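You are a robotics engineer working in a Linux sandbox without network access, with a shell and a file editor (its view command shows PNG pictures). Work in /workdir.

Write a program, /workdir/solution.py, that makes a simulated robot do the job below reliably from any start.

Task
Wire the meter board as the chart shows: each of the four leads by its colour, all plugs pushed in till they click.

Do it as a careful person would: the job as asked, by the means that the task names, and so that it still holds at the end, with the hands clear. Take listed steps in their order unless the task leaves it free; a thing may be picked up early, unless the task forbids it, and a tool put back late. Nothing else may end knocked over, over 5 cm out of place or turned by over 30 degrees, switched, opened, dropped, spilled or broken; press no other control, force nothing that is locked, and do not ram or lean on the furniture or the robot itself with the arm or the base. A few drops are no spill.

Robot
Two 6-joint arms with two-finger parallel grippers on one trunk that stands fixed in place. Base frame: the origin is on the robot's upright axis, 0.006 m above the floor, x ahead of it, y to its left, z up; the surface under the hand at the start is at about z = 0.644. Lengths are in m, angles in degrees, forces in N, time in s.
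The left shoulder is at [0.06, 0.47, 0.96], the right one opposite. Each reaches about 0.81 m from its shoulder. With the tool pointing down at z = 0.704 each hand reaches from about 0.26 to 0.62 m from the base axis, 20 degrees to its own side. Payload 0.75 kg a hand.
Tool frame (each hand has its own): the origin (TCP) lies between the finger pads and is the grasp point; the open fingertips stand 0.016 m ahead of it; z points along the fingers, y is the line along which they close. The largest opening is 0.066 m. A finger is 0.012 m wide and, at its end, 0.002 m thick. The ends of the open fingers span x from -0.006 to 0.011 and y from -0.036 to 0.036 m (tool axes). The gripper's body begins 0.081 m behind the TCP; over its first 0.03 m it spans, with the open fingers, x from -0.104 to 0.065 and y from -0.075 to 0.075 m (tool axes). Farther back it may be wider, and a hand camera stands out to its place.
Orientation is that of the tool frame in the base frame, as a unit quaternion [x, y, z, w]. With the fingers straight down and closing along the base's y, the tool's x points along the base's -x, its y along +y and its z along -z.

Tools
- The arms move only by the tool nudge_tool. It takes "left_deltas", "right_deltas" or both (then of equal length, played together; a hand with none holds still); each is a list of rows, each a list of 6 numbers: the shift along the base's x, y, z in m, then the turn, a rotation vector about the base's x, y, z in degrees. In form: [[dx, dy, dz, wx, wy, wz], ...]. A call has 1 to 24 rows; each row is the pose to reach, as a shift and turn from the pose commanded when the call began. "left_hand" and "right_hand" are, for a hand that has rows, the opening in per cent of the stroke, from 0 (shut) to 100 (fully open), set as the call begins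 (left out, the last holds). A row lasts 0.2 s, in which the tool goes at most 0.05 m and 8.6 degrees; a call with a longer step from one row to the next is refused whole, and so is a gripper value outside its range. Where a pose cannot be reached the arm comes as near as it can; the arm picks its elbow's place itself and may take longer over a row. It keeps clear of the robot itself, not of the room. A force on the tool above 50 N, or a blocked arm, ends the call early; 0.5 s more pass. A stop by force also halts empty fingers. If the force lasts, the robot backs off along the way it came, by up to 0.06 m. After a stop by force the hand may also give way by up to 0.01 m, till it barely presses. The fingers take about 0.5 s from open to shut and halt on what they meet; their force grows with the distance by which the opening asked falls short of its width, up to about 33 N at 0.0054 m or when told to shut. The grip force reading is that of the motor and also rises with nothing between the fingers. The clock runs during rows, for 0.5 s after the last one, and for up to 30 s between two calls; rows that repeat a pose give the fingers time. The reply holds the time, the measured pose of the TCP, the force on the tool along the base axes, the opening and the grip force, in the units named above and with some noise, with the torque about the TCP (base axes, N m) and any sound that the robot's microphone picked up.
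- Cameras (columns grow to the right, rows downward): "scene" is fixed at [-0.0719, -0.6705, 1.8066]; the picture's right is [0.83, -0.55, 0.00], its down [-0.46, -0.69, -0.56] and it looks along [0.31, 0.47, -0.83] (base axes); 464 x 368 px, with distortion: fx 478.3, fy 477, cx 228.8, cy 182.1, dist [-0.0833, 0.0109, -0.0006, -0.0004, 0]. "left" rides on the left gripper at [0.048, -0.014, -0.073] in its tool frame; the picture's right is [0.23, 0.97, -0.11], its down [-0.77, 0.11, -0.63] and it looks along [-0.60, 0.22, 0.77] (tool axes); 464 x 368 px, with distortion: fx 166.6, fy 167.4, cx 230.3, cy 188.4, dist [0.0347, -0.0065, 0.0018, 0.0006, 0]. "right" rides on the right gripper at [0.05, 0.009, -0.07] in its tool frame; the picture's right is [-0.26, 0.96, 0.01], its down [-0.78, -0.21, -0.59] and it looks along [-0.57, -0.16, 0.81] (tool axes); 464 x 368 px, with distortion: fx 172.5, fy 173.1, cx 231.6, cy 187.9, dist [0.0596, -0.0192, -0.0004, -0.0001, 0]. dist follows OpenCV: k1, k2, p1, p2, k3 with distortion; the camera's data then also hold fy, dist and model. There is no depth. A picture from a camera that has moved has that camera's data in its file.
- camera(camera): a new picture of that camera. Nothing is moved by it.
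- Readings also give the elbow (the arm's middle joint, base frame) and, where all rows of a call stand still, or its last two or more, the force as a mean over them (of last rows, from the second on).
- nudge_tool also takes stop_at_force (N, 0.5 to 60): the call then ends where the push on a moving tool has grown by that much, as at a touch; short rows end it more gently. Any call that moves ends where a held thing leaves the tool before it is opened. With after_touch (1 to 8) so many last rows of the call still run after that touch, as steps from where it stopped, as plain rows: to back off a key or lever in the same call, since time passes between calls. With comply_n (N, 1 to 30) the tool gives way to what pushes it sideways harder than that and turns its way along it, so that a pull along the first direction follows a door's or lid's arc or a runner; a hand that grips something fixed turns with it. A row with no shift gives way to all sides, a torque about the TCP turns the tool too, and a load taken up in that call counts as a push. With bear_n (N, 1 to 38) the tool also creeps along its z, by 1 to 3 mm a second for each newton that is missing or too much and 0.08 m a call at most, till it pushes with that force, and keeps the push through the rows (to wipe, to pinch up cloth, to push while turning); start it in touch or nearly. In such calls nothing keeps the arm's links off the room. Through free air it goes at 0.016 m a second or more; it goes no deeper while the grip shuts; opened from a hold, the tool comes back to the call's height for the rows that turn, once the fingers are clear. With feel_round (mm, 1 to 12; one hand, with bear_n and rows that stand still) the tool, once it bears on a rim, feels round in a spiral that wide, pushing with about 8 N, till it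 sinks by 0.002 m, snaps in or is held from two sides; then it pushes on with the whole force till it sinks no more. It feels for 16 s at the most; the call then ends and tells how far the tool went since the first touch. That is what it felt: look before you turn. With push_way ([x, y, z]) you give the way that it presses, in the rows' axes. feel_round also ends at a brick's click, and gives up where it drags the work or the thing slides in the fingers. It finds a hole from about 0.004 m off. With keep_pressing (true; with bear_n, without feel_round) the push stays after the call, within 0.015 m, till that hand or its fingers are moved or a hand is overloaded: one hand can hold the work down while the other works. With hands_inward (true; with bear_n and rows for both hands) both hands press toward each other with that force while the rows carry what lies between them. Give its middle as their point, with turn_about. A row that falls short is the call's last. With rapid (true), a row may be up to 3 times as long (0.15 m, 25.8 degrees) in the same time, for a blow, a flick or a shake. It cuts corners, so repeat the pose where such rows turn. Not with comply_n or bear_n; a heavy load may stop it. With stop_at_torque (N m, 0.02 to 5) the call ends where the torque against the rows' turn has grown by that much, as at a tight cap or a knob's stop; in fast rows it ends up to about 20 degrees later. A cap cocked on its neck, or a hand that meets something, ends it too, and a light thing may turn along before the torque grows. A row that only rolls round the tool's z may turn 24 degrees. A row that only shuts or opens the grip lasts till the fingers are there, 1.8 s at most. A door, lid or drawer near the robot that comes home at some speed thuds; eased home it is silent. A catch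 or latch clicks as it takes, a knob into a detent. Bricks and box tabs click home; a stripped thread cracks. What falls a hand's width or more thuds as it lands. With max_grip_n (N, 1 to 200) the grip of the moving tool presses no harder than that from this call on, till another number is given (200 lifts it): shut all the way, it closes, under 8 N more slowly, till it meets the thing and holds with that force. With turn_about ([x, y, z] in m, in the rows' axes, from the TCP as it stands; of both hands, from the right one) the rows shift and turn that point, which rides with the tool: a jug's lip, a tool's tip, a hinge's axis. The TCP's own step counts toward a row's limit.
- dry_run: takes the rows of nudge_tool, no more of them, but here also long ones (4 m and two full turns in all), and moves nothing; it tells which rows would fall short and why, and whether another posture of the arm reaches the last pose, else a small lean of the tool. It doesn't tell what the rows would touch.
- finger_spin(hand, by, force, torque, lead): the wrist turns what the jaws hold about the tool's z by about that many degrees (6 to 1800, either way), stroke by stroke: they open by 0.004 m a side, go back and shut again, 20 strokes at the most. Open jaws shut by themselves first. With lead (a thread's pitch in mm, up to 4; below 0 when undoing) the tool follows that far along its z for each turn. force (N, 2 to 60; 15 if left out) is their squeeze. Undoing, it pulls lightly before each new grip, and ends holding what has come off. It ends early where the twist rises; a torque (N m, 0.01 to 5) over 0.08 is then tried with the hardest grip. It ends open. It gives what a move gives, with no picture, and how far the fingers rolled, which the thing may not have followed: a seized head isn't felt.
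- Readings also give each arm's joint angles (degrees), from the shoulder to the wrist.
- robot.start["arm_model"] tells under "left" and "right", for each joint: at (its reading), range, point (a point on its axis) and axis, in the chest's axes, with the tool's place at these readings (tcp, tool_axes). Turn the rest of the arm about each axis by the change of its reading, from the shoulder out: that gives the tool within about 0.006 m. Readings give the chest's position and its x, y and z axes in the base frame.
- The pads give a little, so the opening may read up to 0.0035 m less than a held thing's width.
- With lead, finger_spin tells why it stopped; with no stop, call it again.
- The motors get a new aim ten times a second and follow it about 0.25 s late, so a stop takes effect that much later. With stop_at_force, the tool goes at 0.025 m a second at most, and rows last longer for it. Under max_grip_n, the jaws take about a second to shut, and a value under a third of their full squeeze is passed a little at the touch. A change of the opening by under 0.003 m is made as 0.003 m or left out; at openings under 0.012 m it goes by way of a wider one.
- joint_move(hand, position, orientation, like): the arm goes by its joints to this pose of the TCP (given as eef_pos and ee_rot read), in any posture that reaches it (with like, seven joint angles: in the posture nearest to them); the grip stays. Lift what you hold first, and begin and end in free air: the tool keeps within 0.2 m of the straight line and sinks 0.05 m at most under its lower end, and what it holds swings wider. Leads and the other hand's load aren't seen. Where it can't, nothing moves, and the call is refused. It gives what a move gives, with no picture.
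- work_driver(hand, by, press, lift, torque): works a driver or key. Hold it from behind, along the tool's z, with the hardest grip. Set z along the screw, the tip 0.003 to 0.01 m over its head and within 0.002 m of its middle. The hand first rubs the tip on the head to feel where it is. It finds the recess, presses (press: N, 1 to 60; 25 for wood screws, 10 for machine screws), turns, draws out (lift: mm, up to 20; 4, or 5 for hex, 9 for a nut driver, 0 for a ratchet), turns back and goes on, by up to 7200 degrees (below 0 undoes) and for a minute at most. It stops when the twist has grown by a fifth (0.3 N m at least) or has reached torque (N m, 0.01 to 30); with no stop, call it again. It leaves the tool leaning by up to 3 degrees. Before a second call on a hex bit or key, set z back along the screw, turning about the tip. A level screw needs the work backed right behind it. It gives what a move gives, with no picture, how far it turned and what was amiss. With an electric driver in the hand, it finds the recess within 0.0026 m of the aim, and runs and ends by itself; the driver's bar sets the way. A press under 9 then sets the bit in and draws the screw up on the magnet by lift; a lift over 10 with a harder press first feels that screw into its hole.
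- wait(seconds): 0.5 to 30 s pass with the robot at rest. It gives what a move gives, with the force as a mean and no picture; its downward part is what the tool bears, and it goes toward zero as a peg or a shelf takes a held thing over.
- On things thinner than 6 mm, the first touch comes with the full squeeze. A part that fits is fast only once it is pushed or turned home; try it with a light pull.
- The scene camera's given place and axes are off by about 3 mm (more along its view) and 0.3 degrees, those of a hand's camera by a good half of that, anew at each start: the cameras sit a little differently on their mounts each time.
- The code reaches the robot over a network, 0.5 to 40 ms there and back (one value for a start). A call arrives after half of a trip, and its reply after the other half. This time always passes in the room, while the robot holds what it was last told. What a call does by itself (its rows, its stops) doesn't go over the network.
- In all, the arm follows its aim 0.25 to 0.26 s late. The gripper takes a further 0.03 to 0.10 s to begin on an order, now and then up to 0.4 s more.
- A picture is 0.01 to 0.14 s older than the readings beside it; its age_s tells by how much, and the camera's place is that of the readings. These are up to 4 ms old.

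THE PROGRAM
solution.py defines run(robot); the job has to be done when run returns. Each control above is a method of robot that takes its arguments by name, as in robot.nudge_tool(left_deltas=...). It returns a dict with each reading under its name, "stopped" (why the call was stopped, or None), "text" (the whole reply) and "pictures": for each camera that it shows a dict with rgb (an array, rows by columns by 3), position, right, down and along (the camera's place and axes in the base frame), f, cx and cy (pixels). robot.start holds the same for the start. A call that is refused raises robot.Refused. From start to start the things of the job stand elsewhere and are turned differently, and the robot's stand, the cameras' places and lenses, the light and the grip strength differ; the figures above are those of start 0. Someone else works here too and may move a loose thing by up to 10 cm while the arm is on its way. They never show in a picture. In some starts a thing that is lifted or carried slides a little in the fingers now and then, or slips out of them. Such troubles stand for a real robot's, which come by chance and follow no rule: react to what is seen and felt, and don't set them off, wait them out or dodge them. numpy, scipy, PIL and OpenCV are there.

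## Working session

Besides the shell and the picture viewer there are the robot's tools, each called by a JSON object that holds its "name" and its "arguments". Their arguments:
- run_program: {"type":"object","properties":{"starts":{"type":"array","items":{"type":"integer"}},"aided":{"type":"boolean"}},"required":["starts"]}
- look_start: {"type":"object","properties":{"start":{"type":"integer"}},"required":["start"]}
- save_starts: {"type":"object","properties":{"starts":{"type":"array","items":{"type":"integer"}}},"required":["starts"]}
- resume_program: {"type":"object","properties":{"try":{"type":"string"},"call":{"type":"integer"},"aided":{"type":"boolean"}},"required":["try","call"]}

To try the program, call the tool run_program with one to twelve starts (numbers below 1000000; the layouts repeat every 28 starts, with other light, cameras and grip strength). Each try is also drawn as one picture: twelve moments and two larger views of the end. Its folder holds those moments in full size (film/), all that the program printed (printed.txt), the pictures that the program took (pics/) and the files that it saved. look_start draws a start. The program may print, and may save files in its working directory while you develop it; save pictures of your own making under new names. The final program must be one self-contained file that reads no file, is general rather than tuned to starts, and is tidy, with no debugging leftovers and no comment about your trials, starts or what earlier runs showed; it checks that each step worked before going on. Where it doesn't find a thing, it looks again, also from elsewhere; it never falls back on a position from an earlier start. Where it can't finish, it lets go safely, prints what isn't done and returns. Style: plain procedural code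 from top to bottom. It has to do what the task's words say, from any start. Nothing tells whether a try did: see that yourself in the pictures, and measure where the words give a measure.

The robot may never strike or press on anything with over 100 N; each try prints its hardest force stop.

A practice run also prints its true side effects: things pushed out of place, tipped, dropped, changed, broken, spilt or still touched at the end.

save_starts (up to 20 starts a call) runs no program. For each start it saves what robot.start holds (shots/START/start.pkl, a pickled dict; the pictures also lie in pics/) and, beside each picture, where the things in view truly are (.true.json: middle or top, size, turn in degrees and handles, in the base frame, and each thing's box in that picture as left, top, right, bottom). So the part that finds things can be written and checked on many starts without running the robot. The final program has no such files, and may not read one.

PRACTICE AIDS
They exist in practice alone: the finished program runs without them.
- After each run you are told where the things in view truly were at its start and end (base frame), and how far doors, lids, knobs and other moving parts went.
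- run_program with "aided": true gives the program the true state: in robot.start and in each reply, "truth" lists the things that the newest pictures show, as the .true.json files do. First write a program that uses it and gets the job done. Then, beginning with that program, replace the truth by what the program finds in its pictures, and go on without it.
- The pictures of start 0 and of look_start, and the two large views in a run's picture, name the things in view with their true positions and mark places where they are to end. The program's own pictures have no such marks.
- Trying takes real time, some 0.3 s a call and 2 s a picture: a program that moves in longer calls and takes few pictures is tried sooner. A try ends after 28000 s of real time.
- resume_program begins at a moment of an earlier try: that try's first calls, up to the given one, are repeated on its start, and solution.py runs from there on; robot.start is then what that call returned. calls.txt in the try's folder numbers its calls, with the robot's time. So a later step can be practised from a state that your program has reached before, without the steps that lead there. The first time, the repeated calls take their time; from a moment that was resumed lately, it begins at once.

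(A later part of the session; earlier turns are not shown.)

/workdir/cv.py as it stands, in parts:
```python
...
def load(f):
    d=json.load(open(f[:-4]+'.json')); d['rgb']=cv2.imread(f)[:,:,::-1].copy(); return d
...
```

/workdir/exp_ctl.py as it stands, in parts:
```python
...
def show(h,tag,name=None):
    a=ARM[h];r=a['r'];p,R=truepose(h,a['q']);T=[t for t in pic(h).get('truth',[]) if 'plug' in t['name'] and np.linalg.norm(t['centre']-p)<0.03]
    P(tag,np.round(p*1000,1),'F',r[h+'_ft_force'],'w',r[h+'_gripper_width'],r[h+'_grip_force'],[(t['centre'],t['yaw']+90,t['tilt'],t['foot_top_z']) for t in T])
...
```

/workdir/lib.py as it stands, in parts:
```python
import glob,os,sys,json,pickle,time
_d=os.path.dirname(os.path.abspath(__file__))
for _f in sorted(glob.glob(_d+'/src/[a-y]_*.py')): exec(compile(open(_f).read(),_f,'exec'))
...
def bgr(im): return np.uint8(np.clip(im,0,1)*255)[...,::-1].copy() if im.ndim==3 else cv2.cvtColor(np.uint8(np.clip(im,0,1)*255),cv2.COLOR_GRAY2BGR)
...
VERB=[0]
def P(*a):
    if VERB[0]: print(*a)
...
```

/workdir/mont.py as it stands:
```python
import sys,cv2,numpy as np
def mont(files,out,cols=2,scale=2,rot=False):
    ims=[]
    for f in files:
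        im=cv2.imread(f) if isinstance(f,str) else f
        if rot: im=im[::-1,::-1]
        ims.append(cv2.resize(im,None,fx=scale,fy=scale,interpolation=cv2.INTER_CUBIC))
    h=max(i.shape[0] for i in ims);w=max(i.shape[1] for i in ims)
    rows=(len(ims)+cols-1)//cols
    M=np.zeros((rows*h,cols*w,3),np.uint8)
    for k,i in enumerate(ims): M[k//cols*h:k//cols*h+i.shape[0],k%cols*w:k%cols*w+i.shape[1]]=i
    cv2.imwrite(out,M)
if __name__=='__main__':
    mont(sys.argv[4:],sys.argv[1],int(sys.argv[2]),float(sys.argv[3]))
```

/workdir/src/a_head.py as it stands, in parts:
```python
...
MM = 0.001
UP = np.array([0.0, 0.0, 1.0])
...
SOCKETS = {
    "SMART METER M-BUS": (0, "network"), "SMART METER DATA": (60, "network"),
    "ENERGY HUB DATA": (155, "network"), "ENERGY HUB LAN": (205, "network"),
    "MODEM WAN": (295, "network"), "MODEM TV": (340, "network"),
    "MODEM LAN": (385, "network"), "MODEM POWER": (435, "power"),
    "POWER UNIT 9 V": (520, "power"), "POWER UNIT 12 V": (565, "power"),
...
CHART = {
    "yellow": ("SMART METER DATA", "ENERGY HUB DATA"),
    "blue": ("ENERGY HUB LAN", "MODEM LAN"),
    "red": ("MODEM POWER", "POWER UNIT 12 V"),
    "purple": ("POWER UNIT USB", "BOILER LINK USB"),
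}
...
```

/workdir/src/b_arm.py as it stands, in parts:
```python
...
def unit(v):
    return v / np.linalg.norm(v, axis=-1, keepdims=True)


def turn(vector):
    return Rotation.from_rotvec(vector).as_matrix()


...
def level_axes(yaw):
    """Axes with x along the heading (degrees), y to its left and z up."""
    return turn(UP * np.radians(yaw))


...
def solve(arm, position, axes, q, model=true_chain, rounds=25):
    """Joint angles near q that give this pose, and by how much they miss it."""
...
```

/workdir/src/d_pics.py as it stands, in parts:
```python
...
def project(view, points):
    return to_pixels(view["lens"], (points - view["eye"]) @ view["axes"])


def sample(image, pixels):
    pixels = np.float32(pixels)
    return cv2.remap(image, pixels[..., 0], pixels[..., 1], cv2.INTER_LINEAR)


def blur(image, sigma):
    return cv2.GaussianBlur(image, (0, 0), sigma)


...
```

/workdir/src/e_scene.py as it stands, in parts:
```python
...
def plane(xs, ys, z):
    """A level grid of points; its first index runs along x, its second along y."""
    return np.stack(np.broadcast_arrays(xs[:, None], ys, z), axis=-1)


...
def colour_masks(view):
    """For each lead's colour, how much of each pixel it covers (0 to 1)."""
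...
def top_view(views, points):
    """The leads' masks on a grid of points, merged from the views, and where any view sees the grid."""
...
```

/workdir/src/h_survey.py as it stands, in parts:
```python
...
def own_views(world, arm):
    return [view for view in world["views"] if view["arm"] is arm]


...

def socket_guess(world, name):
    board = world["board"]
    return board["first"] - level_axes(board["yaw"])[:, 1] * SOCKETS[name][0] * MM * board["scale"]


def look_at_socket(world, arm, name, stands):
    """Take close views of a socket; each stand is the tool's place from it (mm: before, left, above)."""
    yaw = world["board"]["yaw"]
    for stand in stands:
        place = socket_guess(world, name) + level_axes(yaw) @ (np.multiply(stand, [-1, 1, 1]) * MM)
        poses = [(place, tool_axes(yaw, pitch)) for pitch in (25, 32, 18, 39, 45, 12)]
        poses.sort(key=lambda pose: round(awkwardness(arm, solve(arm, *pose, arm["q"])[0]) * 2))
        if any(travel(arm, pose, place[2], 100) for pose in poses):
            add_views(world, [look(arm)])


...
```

View /workdir/v/a.png

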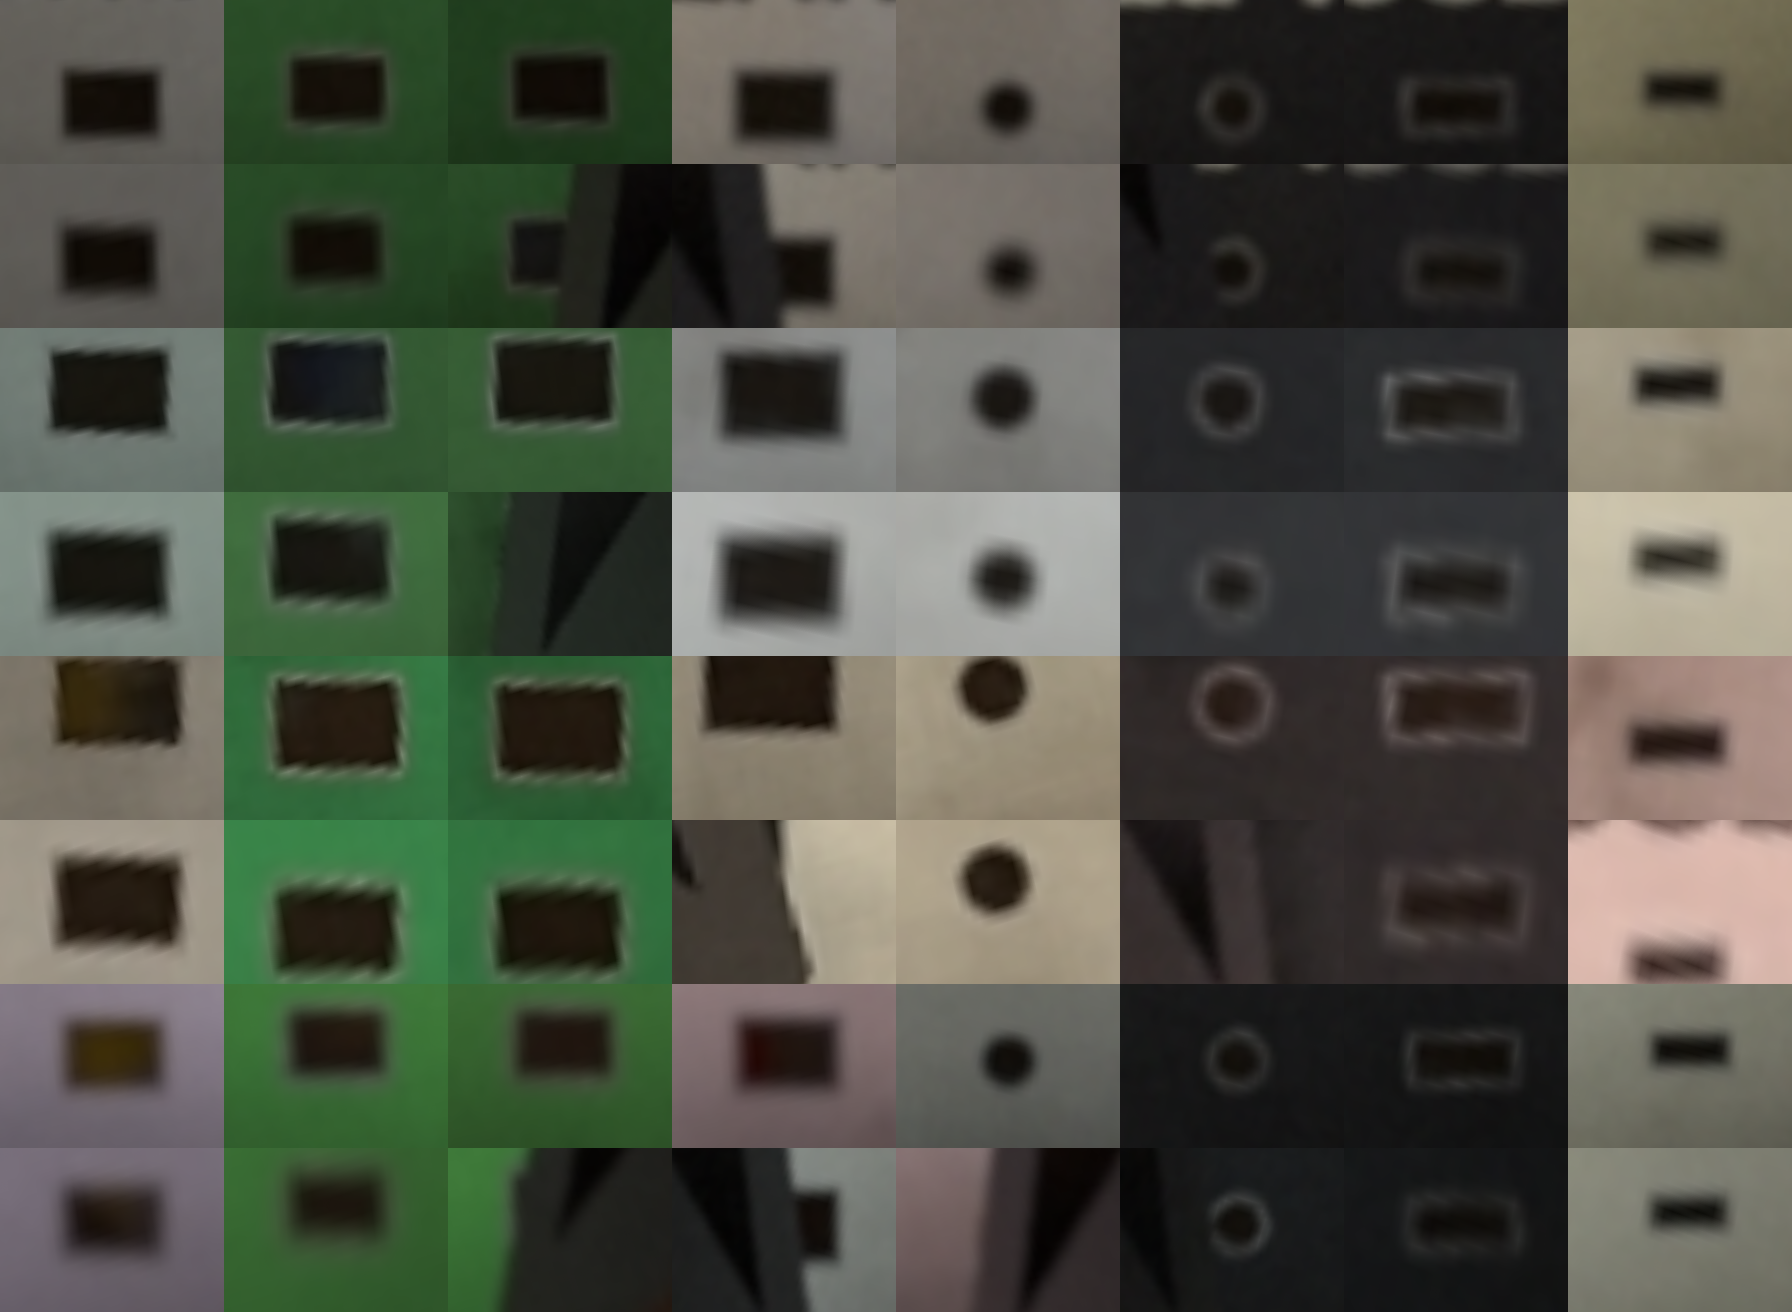

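```bash
cd /workdir && cat >> src/a_head.py <<'EOF'
HOLES = {"network": (13.2, 9.0), "power": (6.7, 6.7), "usb": (13.2, 5.7), "small usb": (10.2, 4.1)}  # mm
EOF
cat >> src/e_scene.py <<'EOF'


def socket_guess(world, name):
    board = world["board"]
    return board["first"] - level_axes(board["yaw"])[:, 1] * SOCKETS[name][0] * MM * board["scale"]


def socket_template(name, scale, grain):
    """How a socket looks from the front: a dark hole in a thin bright rim on its device's face."""
    half = np.array(HOLES[SOCKETS[name][1]]) * scale / 2
    across, up = np.meshgrid(*[np.abs(np.arange(-n, n + 1) * grain) for n in np.int32((half + 3) / grain)])
    outside = np.hypot(across, up) - half[0] if half[0] == half[1] else np.maximum(across - half[0], up - half[1])
    face = 0.25 if "UNIT" in name else 0.7 if "HUB" in name else 1.0
    return blur(np.float32(np.interp(outside, [-0.1, 0.1, 0.7, 0.9], [0, 1, 1, face])), 0.6 / grain)


def find_socket(world, views, name):
    """The middle of a socket's mouth by its match in the views, or None if too few of them show it."""
    guess, axes, grain, half = socket_guess(world, name), level_axes(world["board"]["yaw"]), 0.25, 180
    template = socket_template(name, world["board"]["scale"], grain)
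    steps = np.arange(-half, half + 1) * grain * MM
    face = guess + steps[:, None, None] * UP + steps[:, None] * axes[:, 1]
    middle = half - np.array(template.shape[::-1]) // 2
    eyes, matches, clears = [], [], []
    for view in views:
        eye = (view["eye"] - guess) @ axes / MM
        if np.linalg.norm(eye) < min(260, -eye[0] / 0.6):
            pixels = project(view, face)
            eyes.append(eye)
            matches.append(cv2.matchTemplate(sample(view["grey"], pixels), template, cv2.TM_CCOEFF_NORMED))
            clears.append(cv2.matchTemplate(sample(view["clear"], pixels), np.ones_like(template), cv2.TM_CCORR))
    if not eyes:
        return None

    def read(maps, spots):
        on_face = [eye[1:] + (spots[..., 1:] - eye[1:]) * eye[0] / (eye[0] - spots[..., :1]) for eye in eyes]
        return np.array([sample(image, places / grain + middle) for image, places in zip(maps, on_face)])

    weights, best = unit(np.linalg.norm(eyes, axis=1) ** -3), np.zeros(3)
    block = np.stack(np.meshgrid(*[np.linspace(-1, 1, 41)] * 3), -1).reshape(41, -1, 3)
    for spans in ([20, 8, 11], [3, 1.5, 2]):
        spots = best + block * spans
        seen = read(clears, spots if spans[0] > 5 else best[None, None]) > 0.98 * template.size
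        score = np.tensordot(weights, seen * np.maximum(read(matches, spots) - 0.35, -0.1), 1)
        best = spots.reshape(-1, 3)[score.argmax()]
    good = seen.ravel() & (read(matches, best[None, None]).ravel() > 0.5)
    P('socket', name, best, good.sum(), seen.sum(), (read(matches, best[None, None]).ravel() * seen.ravel())[np.argsort(-weights)][:6])  #D
    if good.sum() < 2 or np.linalg.norm(np.ptp(unit(np.array(eyes)[good]), axis=0)) < 0.25:
        return None
    return guess + axes @ best * MM
EOF
python3 - <<'EOF'
s=open('/workdir/src/h_survey.py').read()
i=s.index("def socket_guess");j=s.index("def look_at_socket")
open('/workdir/src/h_survey.py','w').write(s[:i]+s[j:])
EOF
cat > t8.py <<'EOF'
from lib import *
VERB[0]=1
for s in(0,1,8,13):
    W=pickle.load(open(f'v/w{s}.pkl','rb'));t=time.time()
    for n in [n for p in CHART.values() for n in p]:
        g=socket_guess(W,n);find_socket(W,own_views(W,W['arms'][int(g[1]<0)]),n)
    print(time.time()-t)
EOF
python3 t8.py
cat > t9.py <<'EOF'
from lib import *
rows=[]
for s in(1,8,13):
    W=pickle.load(open(f'v/w{s}.pkl','rb'))
    for t,vs in W['pv']:
        if 'yellow' in t['name'] or not vs: continue
        print(s,t['name'],t['size'],t['foot_top_z'])
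        v=vs[-1];u=project(v,np.array(t['centre']));k=v['lens']['f']/170*0.22
        G=u-np.stack(np.meshgrid(np.arange(-150,150),np.arange(-200,200)),-1)*k
        rows.append(bgr(cv2.remap(v['rgb'],np.float32(G),None,cv2.INTER_CUBIC)))
mont(rows[1:],'v/a.png',6,1)
EOF
python3 t9.py
```

```text
socket SMART METER DATA [ 2.85  0.55 -4.3 ] 3 3 [0.99 0.   0.98 0.   0.   0.97]
socket ENERGY HUB DATA [ 2.15  0.33 -2.2 ] 5 5 [0.96 0.   0.   0.96 0.95 0.94]
socket ENERGY HUB LAN [ 1.7   0.25 -1.65] 4 4 [0.95 0.   0.   0.95 0.   0.96]
socket MODEM LAN [ 1.15 -0.07 -3.4 ] 4 4 [0.98 0.   0.87 0.   0.   0.  ]
socket MODEM POWER [ 0.55 -0.07 -3.35] 8 8 [0.98 0.97 0.96 0.   0.82 0.  ]
socket POWER UNIT 12 V [-0.15 -0.22 -3.1 ] 5 7 [ 0.76  0.    0.78  0.72  0.   -0.  ]
socket POWER UNIT USB [ 0.   -0.25 -3.  ] 6 6 [0.84 0.73 0.   0.8  0.79 0.83]
socket BOILER LINK USB [ 2.55 -0.95 -1.7 ] 4 4 [ 0.94 -0.    0.95  0.    0.94  0.9 ]
0.9730963706970215
socket SMART METER DATA [-7.05 -0.07  5.85] 2 2 [0.99 0.   0.99 0.  ]
socket ENERGY HUB DATA [-5.7   0.55  6.2 ] 3 3 [0.96 0.   0.   0.97 0.   0.98]
socket ENERGY HUB LAN [-5.05  0.33  6.  ] 2 2 [0.97 0.   0.98 0.   0.   0.  ]
socket MODEM LAN [-5.6   0.88  4.05] 2 2 [0.98 0.   0.   0.98]
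socket MODEM POWER [-5.7   0.95  4.  ] 4 4 [0.97 0.   0.96 0.   0.97 0.95]
socket POWER UNIT 12 V [-7.3   1.13  4.6 ] 3 3 [ 0.92 -0.    0.82  0.   -0.    0.72]
socket POWER UNIT USB [-6.    0.95  3.6 ] 4 4 [0.89 0.   0.   0.86 0.73 0.83]
socket BOILER LINK USB [-3.45  0.55  4.8 ] 3 3 [0.98 0.98 0.   0.96]
0.5981473922729492
socket SMART METER DATA [-11.    -1.75   9.6 ] 3 3 [0.94 0.96 0.   0.97]
socket ENERGY HUB DATA [-11.6   -1.12   7.1 ] 4 4 [ 0.92  0.   -0.    0.96  0.96  0.95]
socket ENERGY HUB LAN [-12.1   -0.95   7.2 ] 3 3 [ 0.91 -0.    0.95  0.95  0.  ]
socket MODEM LAN [-14.3    0.08  10.1 ] 2 2 [0.87 0.   0.92]
socket MODEM POWER [-14.85   0.23  10.35] 2 2 [0.   0.94 0.95]
socket POWER UNIT 12 V [-14.    1.2  10.1] 2 2 [ 0.89  0.   -0.    0.86  0.  ]
socket POWER UNIT USB [-15.45   1.45  11.2 ] 4 4 [0.82 0.   0.   0.82 0.81 0.84]
socket BOILER LINK USB [-17.3   2.    7.8] 3 3 [0.97 0.97 0.   0.96]
0.4960000514984131
socket SMART METER DATA [-0.7  -0.1   1.55] 3 3 [0.97 0.   0.96 0.   0.94]
socket ENERGY HUB DATA [ 0.15 -0.07  2.85] 5 5 [0.96 0.   0.   0.94 0.93 0.96]
socket ENERGY HUB LAN [ 0.45 -0.4   2.55] 4 4 [0.96 0.   0.93 0.   0.   0.97]
socket MODEM LAN [ 0.15 -0.47  1.35] 3 3 [0.97 0.95 0.   0.95]
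socket MODEM POWER [ 1.3  -0.17 -0.1 ] 5 5 [0.98 0.   0.98 0.   0.98 0.97]
socket POWER UNIT 12 V [ 0.7  -0.72  0.45] 5 5 [ 0.74  0.    0.83  0.    0.   -0.  ]
socket POWER UNIT USB [ 0.15 -0.8   0.9 ] 5 5 [0.87 0.   0.   0.84 0.82 0.9 ]
socket BOILER LINK USB [ 0.   -1.27  2.  ] 3 3 [0.99 0.   0.97 0.   0.96]
0.7249670028686523
1 blue network plug [0.017, 0.015, 0.055] [0.767, 0.782]
1 blue network plug [0.017, 0.015, 0.055] [0.767, 0.782]
1 red power plug [0.014, 0.014, 0.051] [0.767, 0.781]
1 purple small usb plug [0.014, 0.011, 0.045] [0.767, 0.778]
1 purple usb plug [0.018, 0.012, 0.051] [0.767, 0.779]
1 red power plug [0.014, 0.014, 0.051] [0.767, 0.781]
8 blue network plug [0.017, 0.015, 0.055] [0.846, 0.861]
8 blue network plug [0.017, 0.015, 0.055] [0.846, 0.861]
8 purple small usb plug [0.014, 0.011, 0.049] [0.846, 0.857]
8 purple usb plug [0.018, 0.012, 0.051] [0.846, 0.857]
8 red power plug [0.014, 0.014, 0.051] [0.846, 0.86]
13 purple small usb plug [0.013, 0.01, 0.043] [0.66, 0.67]
13 purple usb plug [0.016, 0.01, 0.044] [0.66, 0.67]
13 red power plug [0.012, 0.012, 0.045] [0.66, 0.672]
```

View /workdir/v/a.png

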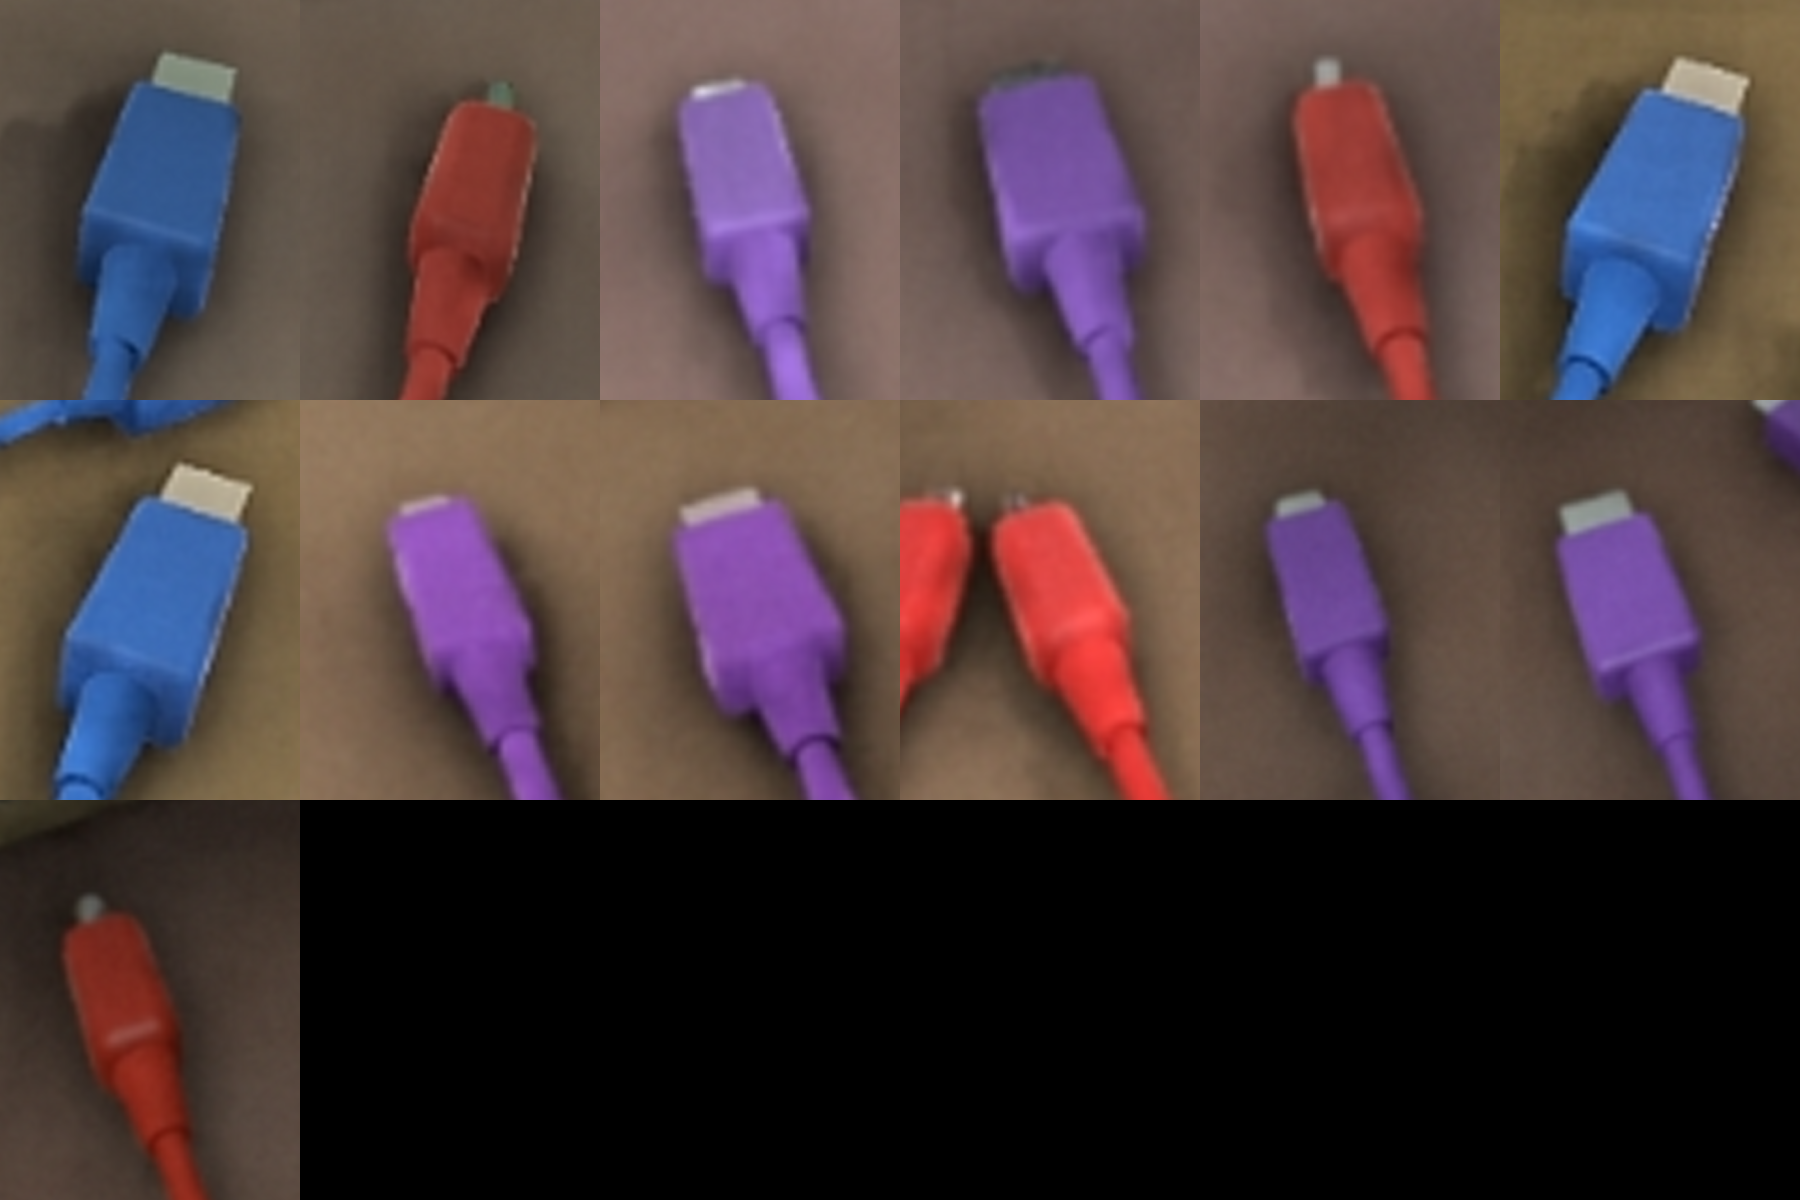

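```bash
cd /workdir && cat >> src/a_head.py <<'EOF'
# Plugs (mm at scale 1): the body's length, width and height, its edge radius and the length of the metal tip.
PLUGS = {"network": (26.0, 16.0, 14.0, 1.5, 12.0), "power": (25.0, 13.0, 13.0, 3.0, 9.5),
         "usb": (24.0, 17.0, 11.0, 1.5, 11.0), "small usb": (24.0, 13.2, 10.4, 1.5, 7.0)}
EOF
cat > src/f_plugs.py <<'EOF'


# ---------------------------------------------------------------- finding plugs

def new_plug(world, colour, kind, middle, axes):
    """A plug by the middle of its body and its axes: x toward the tip, z up."""
    scale = world["board"]["scale"] * MM
    return {"colour": colour, "kind": kind, "middle": middle, "axes": axes, "scale": scale,
            "size": np.array(PLUGS[kind][:3]) * scale, "tip": PLUGS[kind][4] * scale}


def heading(plug):
    return np.degrees(np.arctan2(plug["axes"][1, 0], plug["axes"][0, 0]))


def outline_distance(plug, patch, places):
    """How far places of a patch lie outside the outline of the plug's body and boot (mm)."""
    signs, scale, half = np.array(list(itertools.product((1, -1), repeat=3))), plug["scale"], plug["size"] / 2
    rounding = PLUGS[plug["kind"]][3] * scale
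    boot = np.where(signs[:, :1] > 0, [0, 1.4, 1.4], [10, 0.3, 0.3]) * signs * scale - [half[0], 0, 0]
    distances = []
    for corners, radius in ((signs * (half - rounding), rounding), (boot, 2.6 * scale)):
        seen = (plug["middle"] + corners @ plug["axes"].T - patch["eye"]) @ patch["axes"]
        flat, radii = seen[:, :2] * patch["range"] / seen[:, 2:], radius * patch["range"] / seen[:, 2]
        normals = unit((flat[:, None] - flat)[~np.eye(8, dtype=bool)][:, ::-1] * [1, -1] + 1e-12)
        distances.append((places @ normals.T - (normals @ flat.T + radii).max(1)).max(-1))
    return np.minimum(*distances)


def cut_patch(view, plug):
    """The surroundings of a plug as a camera aimed straight at it would see them, in mm at its distance."""
    sight = plug["middle"] - view["eye"]
    across = unit(np.cross(view["axes"][:, 1], sight))
    patch = {"eye": view["eye"], "axes": np.c_[across, np.cross(unit(sight), across), unit(sight)],
             "range": np.linalg.norm(sight) / MM}
    steps = np.arange(-36, 36, 0.3)
    grid = plane(steps, steps, patch["range"])
    pixels, masks = project(view, view["eye"] + grid @ patch["axes"].T), colour_masks(view)
    others = np.float32(sum(masks.values()) - masks[plug["colour"]] > 0.5)
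    known = sample(view["clear"] * (1 - cv2.dilate(others, np.ones((3, 3)))), pixels) > 0.9
    inside = np.uint8(sample(masks[plug["colour"]], pixels) > 0.5)
    edge = cv2.morphologyEx(inside, cv2.MORPH_GRADIENT, cv2.getStructuringElement(cv2.MORPH_CROSS, (3, 3))) > 0
    known_places = np.s_[::3, ::3]
    return dict(patch, edge=grid[edge & known, :2], places=grid[known_places][known[known_places], :2],
                inside=inside[known_places][known[known_places]])


def fit_plug(plug, views, spread):
    """Fit a plug to its outlines. Spread: how far its place (mm), turn (degrees) and size (mm) may be off."""
    patches, x = [cut_patch(view, plug) for view in views], np.zeros(9)

    def changed(x):
        shift, twist, growth = (x * spread).reshape(3, 3)
        return dict(plug, middle=plug["middle"] + plug["axes"] @ shift * MM,
                    axes=plug["axes"] @ turn(np.radians(twist)), size=plug["size"] + growth * MM)

    def misses(x):
        trial = changed(x)
        return np.concatenate([outline_distance(trial, patch, patch["edge"]) for patch in patches])

    nearness = np.concatenate([np.full(len(patch["edge"]), min(100 / patch["range"], 1.0)) for patch in patches])
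    for tolerance in np.r_[np.geomspace(2.5, 0.4, 9), [0.4] * 3]:
        miss = misses(x)
        slope = np.array([misses(x + step) - miss for step in 1e-3 * np.eye(9)]) / 1e-3
        weight = 0.2 * (nearness / tolerance) ** 2 / (1 + (miss / tolerance) ** 2 / 2) ** 2
        x = x - np.linalg.solve((slope * weight) @ slope.T + np.eye(9), (slope * weight) @ miss + x)
    plug = changed(x)
    distance = np.concatenate([outline_distance(plug, patch, patch["places"]) for patch in patches])
    inside = np.concatenate([patch["inside"] for patch in patches])
    filled = inside[distance < -0.7].sum() / (np.sum(distance < -0.7) + 5)
    traced = np.sum(np.abs(misses(x)) * np.sqrt(nearness) < 0.6) / (2.7 * np.sum(np.abs(distance) < 0.9) + 30)
    return dict(plug, filled=filled, traced=traced, quality=filled ** 3 * min(traced, 1.0))


def plug_spots(mask, size):
    """Grid cells and headings at which a lead's top view (1 mm a cell) looks like a plug, the likeliest first."""
    length, width = size[:2] / MM / 2
    wide = cv2.morphologyEx(np.uint8(blur(mask, 2) > 0.3), cv2.MORPH_OPEN, np.ones((41, 41)))
    mask = mask * (1 - cv2.dilate(wide, np.ones((31, 31))))
    cells, scores = plane(np.arange(-32, 33), np.arange(-32, 33), 0), []
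    for yaw in range(0, 360, 10):
        x, y, _ = np.moveaxis(cells @ level_axes(yaw), 2, 0)
        y, beside, behind = np.abs(y), np.abs(x) < length, np.abs(x + length + 8) < 5
        parts = ((1.0, beside & (y < width - 1)), (0.5, behind & (y < 2.5)), (-0.4, behind & (np.abs(y - 7.5) < 2)),
                 (-0.4, beside & (np.abs(y - width - 4) < 1.5)), (-0.6, (np.abs(x - length - 7) < 3.5) & (y < width)))
        scores.append(cv2.filter2D(mask, -1, sum(weight * part / part.sum() for weight, part in parts)))
    score, yaws, spots = np.max(scores, axis=0), 10.0 * np.argmax(scores, axis=0), []
    while score.max() > 0.8 and len(spots) < 6:
        i, j = np.unravel_index(score.argmax(), score.shape)
        spots.append((i, j, yaws[i, j]))
        cv2.circle(score, (int(j), int(i)), 11, 0, -1)
    return spots


def before_board(world, points):
    """How far points lie in front of the devices' faces."""
    return (world["board"]["first"] - points) @ level_axes(world["board"]["yaw"])[:, 0]


def fit_lying(world, colour, middle, yaw, views):
    """The kind and pose of plug, lying on any of its faces near this place, that fits the views best."""
    fits = []
    for kind, roll in itertools.product(sorted({SOCKETS[name][1] for name in open_sockets(world, colour)}), (0, 90)):
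        if roll == 0 or kind != "power":
            plug = new_plug(world, colour, kind, middle, level_axes(yaw) @ turn([np.radians(roll), 0, 0]))
            plug["middle"] = np.r_[middle[:2], world["table"] + plug["size"][1 if roll else 2] / 2]
            spread = np.array([[4, 4, 1.5], [5, 3, 12], [1.5 if kind == "small usb" else 0.3, 0.15, 0.15]])
            spread[:2] = spread[:2, [0, 2, 1] if roll else [0, 1, 2]]
            fits.append(dict(fit_plug(plug, views, spread.ravel()), on_side=roll > 0))
    return max(fits, key=lambda fit: fit["quality"] - 0.08 * fit["on_side"])


def open_sockets(world, colour):
    return [name for name in CHART[colour] if name not in world["seated"]]


def find_plugs(world, views, colour):
    """The loose plugs of a lead that the views show."""
    points = plane(np.arange(0.14, 0.64, MM), np.arange(-0.62, 0.62, MM), world["table"] + 7 * MM)
    mask = top_view(views, points)[0][colour] * (before_board(world, points) > 9 * MM)
    plugs = []
    for i, j, yaw in plug_spots(mask, new_plug(world, colour, SOCKETS[CHART[colour][1]][1], None, None)["size"]):
        showing = [view for view in views if sample(view["clear"], project(view, points[i, j][None, None])) > 0.9]
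        showing = sorted(showing, key=lambda view: np.linalg.norm(view["eye"] - points[i, j]))[:3]
        if showing and all(np.linalg.norm(np.cross(unit(points[i, j] - showing[0]["eye"]),
                                                   seated["middle"] - showing[0]["eye"])) > 14 * MM
                           for seated in world["seated"].values() if seated["colour"] == colour):
            plugs.append(fit_lying(world, colour, points[i, j], yaw, showing))
    kept = []
    for plug in sorted(plugs, key=lambda plug: -plug["quality"]):
        if plug["quality"] > 0.3 and all(np.linalg.norm(plug["middle"] - other["middle"]) > 10 * MM for other in kept):
            kept.append(plug)
    P('   found', colour, [_d(p) for p in kept])  #D
    return kept[:len(open_sockets(world, colour))]
def _d(p): return '%s %s y%.0f t%.0f r%.0f f%.2f q%.2f' % (p['kind'][:3], np.round(p['middle'] * 1000, 1), heading(p), np.degrees(np.arcsin(p['axes'][2, 0])), np.degrees(np.arctan2(*p['axes'][2, 1:])), p['filled'], p['quality'])  #D
EOF
sed -i 's/_d=os.path/_D=os.path/; s/{_d}/{_D}/g; s/(_d+/(_D+/' lib.py
cat > t10.py <<'EOF'
from lib import *
R={}
for s in(0,1,8,13):
    W=pickle.load(open(f'v/w{s}.pkl','rb'))
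    for t,vs in W['pv']:
        if not vs: continue
        c,k=t['name'][:-5].split(' ',1);p=new_plug(W,c,k,np.array(t['centre']),level_axes(t['yaw']+90));t0=time.time()
        f=fit_plug(p,vs,np.array([4,4,3,5,3,12,3,.5,.5]))
        R.setdefault(k,[]).append(f"{s} {c} {f['size']/f['scale']} {(f['middle']-t['centre'])*1000} {(f['middle'][2]-W['table']-t['size'][1]/2)*1000:.1f} {t['yaw']+90} {_d(f)[-30:]} {time.time()-t0:.2f}")
for k in R: print(k);print('\n'.join(R[k]))
EOF
python3 t10.py
```

```text
Traceback (most recent call last):
  File "/workdir/t10.py", line 9, in <module>
    R.setdefault(k,[]).append(f"{s} {c} {f['size']/f['scale']} {(f['middle']-t['centre'])*1000} {(f['middle'][2]-W['table']-t['size'][1]/2)*1000:.1f} {t['yaw']+90} {_d(f)[-30:]} {time.time()-t0:.2f}")
                                                                                                                                                                     ^^
NameError: name '_d' is not defined. Did you mean: 'id'?
```

```bash
cd /workdir && ls src && sed -i 's/\b_d(/dsc(/g' src/f_plugs.py t10.py && python3 t10.py
```

```text
a_head.py
b_arm.py
c_move.py
d_pics.py
e_scene.py
f_plugs.py
h_survey.py
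network
0 yellow [25.92 15.54 13.92] [ 0.82  3.33 -1.53] -3.5 3.0 .3 649.5] y3 t4 r1 f0.99 q0.14 0.13
0 yellow [26.46 15.48 13.86] [ 0.66  2.65 -0.95] -3.0 23.0 6 650. ] y23 t2 r2 f0.99 q0.08 0.09
0 blue [26.48 15.01 13.78] [ 0.98  2.72 -0.41] -2.4 23.0 7 650.6] y24 t1 r0 f0.99 q0.05 0.09
0 blue [25.74 15.09 13.8 ] [1.19 2.78 0.62] -1.4 7.0 .8 651.6] y7 t2 r1 f0.99 q0.06 0.09
1 yellow [26.97 15.89 13.94] [ 2.26 -1.31  0.46] -1.1 8.0 7 775.5] y7 t3 r-0 f0.99 q0.07 0.10
1 blue [27.19 15.45 13.94] [ 2.29 -0.55  1.11] -0.5 -17.0  776.1] y-18 t2 r2 f0.99 q0.65 0.10
1 yellow [26.64 15.72 13.79] [ 1.9  -2.98  1.31] -0.3 29.0   776.3] y29 t2 r0 f1.00 q0.03 0.10
1 blue [27.02 15.55 13.82] [ 1.79 -1.37  0.51] -1.1 1.0 .6 775.5] y1 t1 r1 f1.00 q0.16 0.10
8 yellow [26.   15.65 13.81] [ 1.34 -0.41 -0.59] -1.2 -46.0  852.4] y-47 t2 r0 f1.00 q0.50 0.10
8 yellow [26.11 15.45 13.96] [ 0.48 -0.66 -0.73] -1.3 -25.0 852.3] y-25 t2 r-2 f1.00 q0.56 0.10
8 blue [26.32 15.11 13.83] [-0.18 -1.34  0.17] -0.4 -25.0 853.2] y-26 t1 r-2 f1.00 q0.28 0.09
8 blue [26.21 15.33 13.74] [-1.2  -1.92  0.23] -0.4 8.0 1 853.2] y7 t1 r-0 f1.00 q0.11 0.12
13 yellow [26.92 16.   13.95] [-3.47  4.59  2.5 ] 1.2 -38.0 668.5] y-38 t2 r-0 f0.99 q0.08 0.09
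13 yellow [26.59 15.68 13.71] [-1.49  3.18  2.1 ] 0.8 -56.0  668.1] y-56 t1 r0 f0.99 q0.21 0.09
small usb
0 purple [29.89 14.15 10.4 ] [ 3.78  2.42 -0.13] -1.6 43.0   649.9] y43 t3 r2 f0.95 q0.29 0.09
1 purple [26.88 13.72 10.35] [ 2.75 -3.11 -0.75] -2.4 -53.0  772.2] y-53 t4 r1 f0.97 q0.48 0.10
8 purple [26.2  12.7  10.26] [ 1.43 -0.3   0.5 ] -0.1 51.0  851.5] y51 t2 r-1 f0.99 q0.12 0.09
13 purple [28.45 13.66 10.35] [2.6  3.24 0.08] -0.7 4.0 8  665.1] y4 t2 r2 f0.98 q0.03 0.09
power
0 red [27.29 12.69 12.98] [ 2.    2.57 -0.12] -2.6 -60.0  649.9] y-60 t1 r1 f0.99 q0.09 0.08
1 red [26.67 12.44 12.91] [ 2.02 -2.82  1.51] -0.6 39.0  775.5] y39 t2 r-0 f0.99 q0.03 0.09
1 red [27.13 12.55 12.96] [ 2.89 -0.7   0.04] -2.1 13.0  774. ] y13 t4 r-0 f0.99 q0.16 0.09
8 red [25.91 12.4  12.83] [-0.46 -1.28  0.24] 0.1 -29.0  853.2] y-28 t3 r0 f0.99 q0.12 0.13
13 red [27.29 12.48 12.94] [ 2.45  3.49 -0.75] -1.6 -11.0  665.2] y-10 t3 r1 f0.99 q0.03 0.09
usb
1 purple [27.28 16.76 10.76] [ 2.82 -1.29  1.58] -0.5 3.0 3  774.6] y3 t1 r1 f0.99 q0.06 0.10
8 purple [25.81 16.38 10.86] [ 0.24 -0.58 -0.02] -0.1 48.0   852. ] y48 t1 r1 f1.00 q0.59 0.09
13 purple [26.99 16.79 10.78] [ 2.54  2.94 -0.84] -1.6 -17.0  664.2] y-16 t1 r2 f0.99 q0.03 0.10
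```

```bash
cd /workdir && python3 - <<'EOF'
s=open('src/f_plugs.py').read()
s=s.replace("""    plug = changed(x)
    distance = np.concatenate([outline_distance(plug, patch""","""    distance = np.concatenate([outline_distance(changed(x), patch""").replace("return dict(plug, filled=filled","return dict(changed(x), filled=filled")
open('src/f_plugs.py','w').write(s)
s=open('src/a_head.py').read()
s=s.replace('(25.0, 13.0, 13.0, 3.0, 9.5)','(26.0, 13.0, 13.0, 3.0, 9.5)').replace('(24.0, 17.0, 11.0, 1.5, 11.0)','(26.0, 17.0, 11.0, 1.5, 9.0)').replace('(24.0, 13.2, 10.4, 1.5, 7.0)','(26.0, 13.2, 10.4, 1.5, 7.0)')
open('src/a_head.py','w').write(s)
EOF
cat >> lib.py <<'EOF'
def draw_fit(view,plug,k=1.25):
    pa=cut_patch(view,plug);st=np.arange(-30,30,0.25/k);g=plane(st,st,pa['range']);px=project(view,view['eye']+g@pa['axes'].T)
    im=bgr(sample(view['rgb'],px)**0.8*(0.6+0.4*sample(view['clear'],px))[...,None]);d=outline_distance(plug,pa,g[...,:2]);im[np.abs(d)<0.12/k]=(0,255,0)
    e=np.int32((pa['edge'][::4]+30)*4*k+.5);e=e[(e>=0).all(1)&(e<len(st)).all(1)];im[e[:,0],e[:,1]]=(255,255,255)
    return im.transpose(1,0,2)[::-1,::-1].copy()
EOF
cat > t10.py <<'EOF'
from lib import *
R={};ims=[]
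for s in(0,1,8,13):
    W=pickle.load(open(f'v/w{s}.pkl','rb'))
    for t,vs in W['pv']:
        if not vs: continue
        c,k=t['name'][:-5].split(' ',1);p=new_plug(W,c,k,np.array(t['centre']),level_axes(t['yaw']+90));t0=time.time()
        f=fit_plug(p,vs,np.array([4,4,3,5,3,12,1,.5,.5]))
        R.setdefault(k,[]).append(f"{s} {c} {f['size']/f['scale']} {(f['middle']-t['centre'])*1000} {(f['middle'][2]-W['table']-t['size'][1]/2)*1000:.1f} {t['yaw']+90} {dsc(f)[-25:]} L{t['size'][2]/f['scale']:.1f}")
        if c in('purple','red') or len(R[k])%3==0: ims+=[draw_fit(v,f) for v in vs]
for k in R: print(k);print('\n'.join(R[k][:8]))
mont(ims[:24],'v/a.png',6,1)
EOF
python3 t10.py
```

```text
network
0 yellow [25.91 15.53 13.91] [ 0.84  3.33 -1.53] -3.5 3.0 9.5] y3 t4 r1 f0.99 q0.93 L50.9
0 yellow [26.23 15.45 13.89] [ 0.7   2.67 -0.9 ] -2.9 23.0 .1] y23 t2 r1 f0.99 q0.94 L50.9
0 blue [26.1  15.03 13.76] [ 1.05  2.74 -0.27] -2.3 23.0 .7] y24 t0 r0 f0.99 q0.94 L50.9
0 blue [25.74 15.1  13.79] [1.23 2.78 0.62] -1.4 7.0 1.6] y7 t2 r1 f0.99 q0.94 L50.9
1 yellow [26.36 15.89 13.84] [ 2.41 -1.27  0.73] -0.9 8.0 5.7] y8 t3 r0 f1.00 q0.90 L51.1
1 blue [26.3  15.44 13.74] [ 2.38 -0.71  1.61] 0.0 -17.0 6] y-18 t1 r1 f1.00 q0.94 L51.1
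1 yellow [26.3  15.73 13.73] [ 1.98 -2.95  1.42] -0.2 29.0 .4] y29 t2 r0 f1.00 q0.92 L51.1
1 blue [26.24 15.57 13.69] [ 1.83 -1.55  0.94] -0.7 1.0 5.9] y0 t1 r1 f1.00 q0.92 L51.1
small usb
0 purple [27.43 14.11 10.44] [2.41 1.43 2.99] 1.5 43.0  ] y43 t4 r-3 f0.96 q0.62 L42.2
1 purple [26.81 13.85 10.37] [ 2.58 -2.98 -0.48] -2.1 -53.0 ] y-54 t4 r-2 f0.97 q0.76 L41.8
8 purple [26.22 12.7  10.26] [ 1.42 -0.3   0.49] -0.1 51.0 5] y51 t2 r-1 f0.99 q0.88 L45.4
13 purple [27.12 13.53 10.38] [2.13 3.32 1.33] 0.5 4.0 6.3] y4 t2 r2 f0.99 q0.88 L45.6
power
0 red [26.84 12.65 12.99] [1.99 2.64 0.37] -2.1 -60.0 4] y-60 t1 r1 f0.99 q0.91 L47.6
1 red [26.56 12.39 12.94] [ 1.94 -2.78  1.58] -0.5 39.0 .6] y39 t2 r1 f0.99 q0.86 L47.4
1 red [26.53 12.5  12.97] [ 2.98 -0.65  0.3 ] -1.8 13.0 3] y13 t4 r-0 f0.99 q0.87 L47.4
8 red [25.96 12.24 12.87] [-0.42 -1.29  0.19] 0.1 -29.0 2] y-28 t3 r1 f0.99 q0.88 L47.2
13 red [26.61 12.46 12.9 ] [ 2.54  3.49 -0.51] -1.3 -11.0 5] y-10 t4 r1 f0.99 q0.86 L47.7
usb
1 purple [26.96 16.76 10.79] [ 2.83 -1.28  1.63] -0.5 3.0 4.6] y3 t2 r1 f0.99 q0.87 L47.4
8 purple [25.98 16.39 10.8 ] [ 0.22 -0.6  -0.01] -0.1 48.0 . ] y48 t0 r0 f1.00 q0.88 L47.2
13 purple [26.81 16.77 10.83] [ 2.49  2.96 -0.73] -1.5 -17.0 3] y-16 t1 r2 f0.99 q0.93 L46.6
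```

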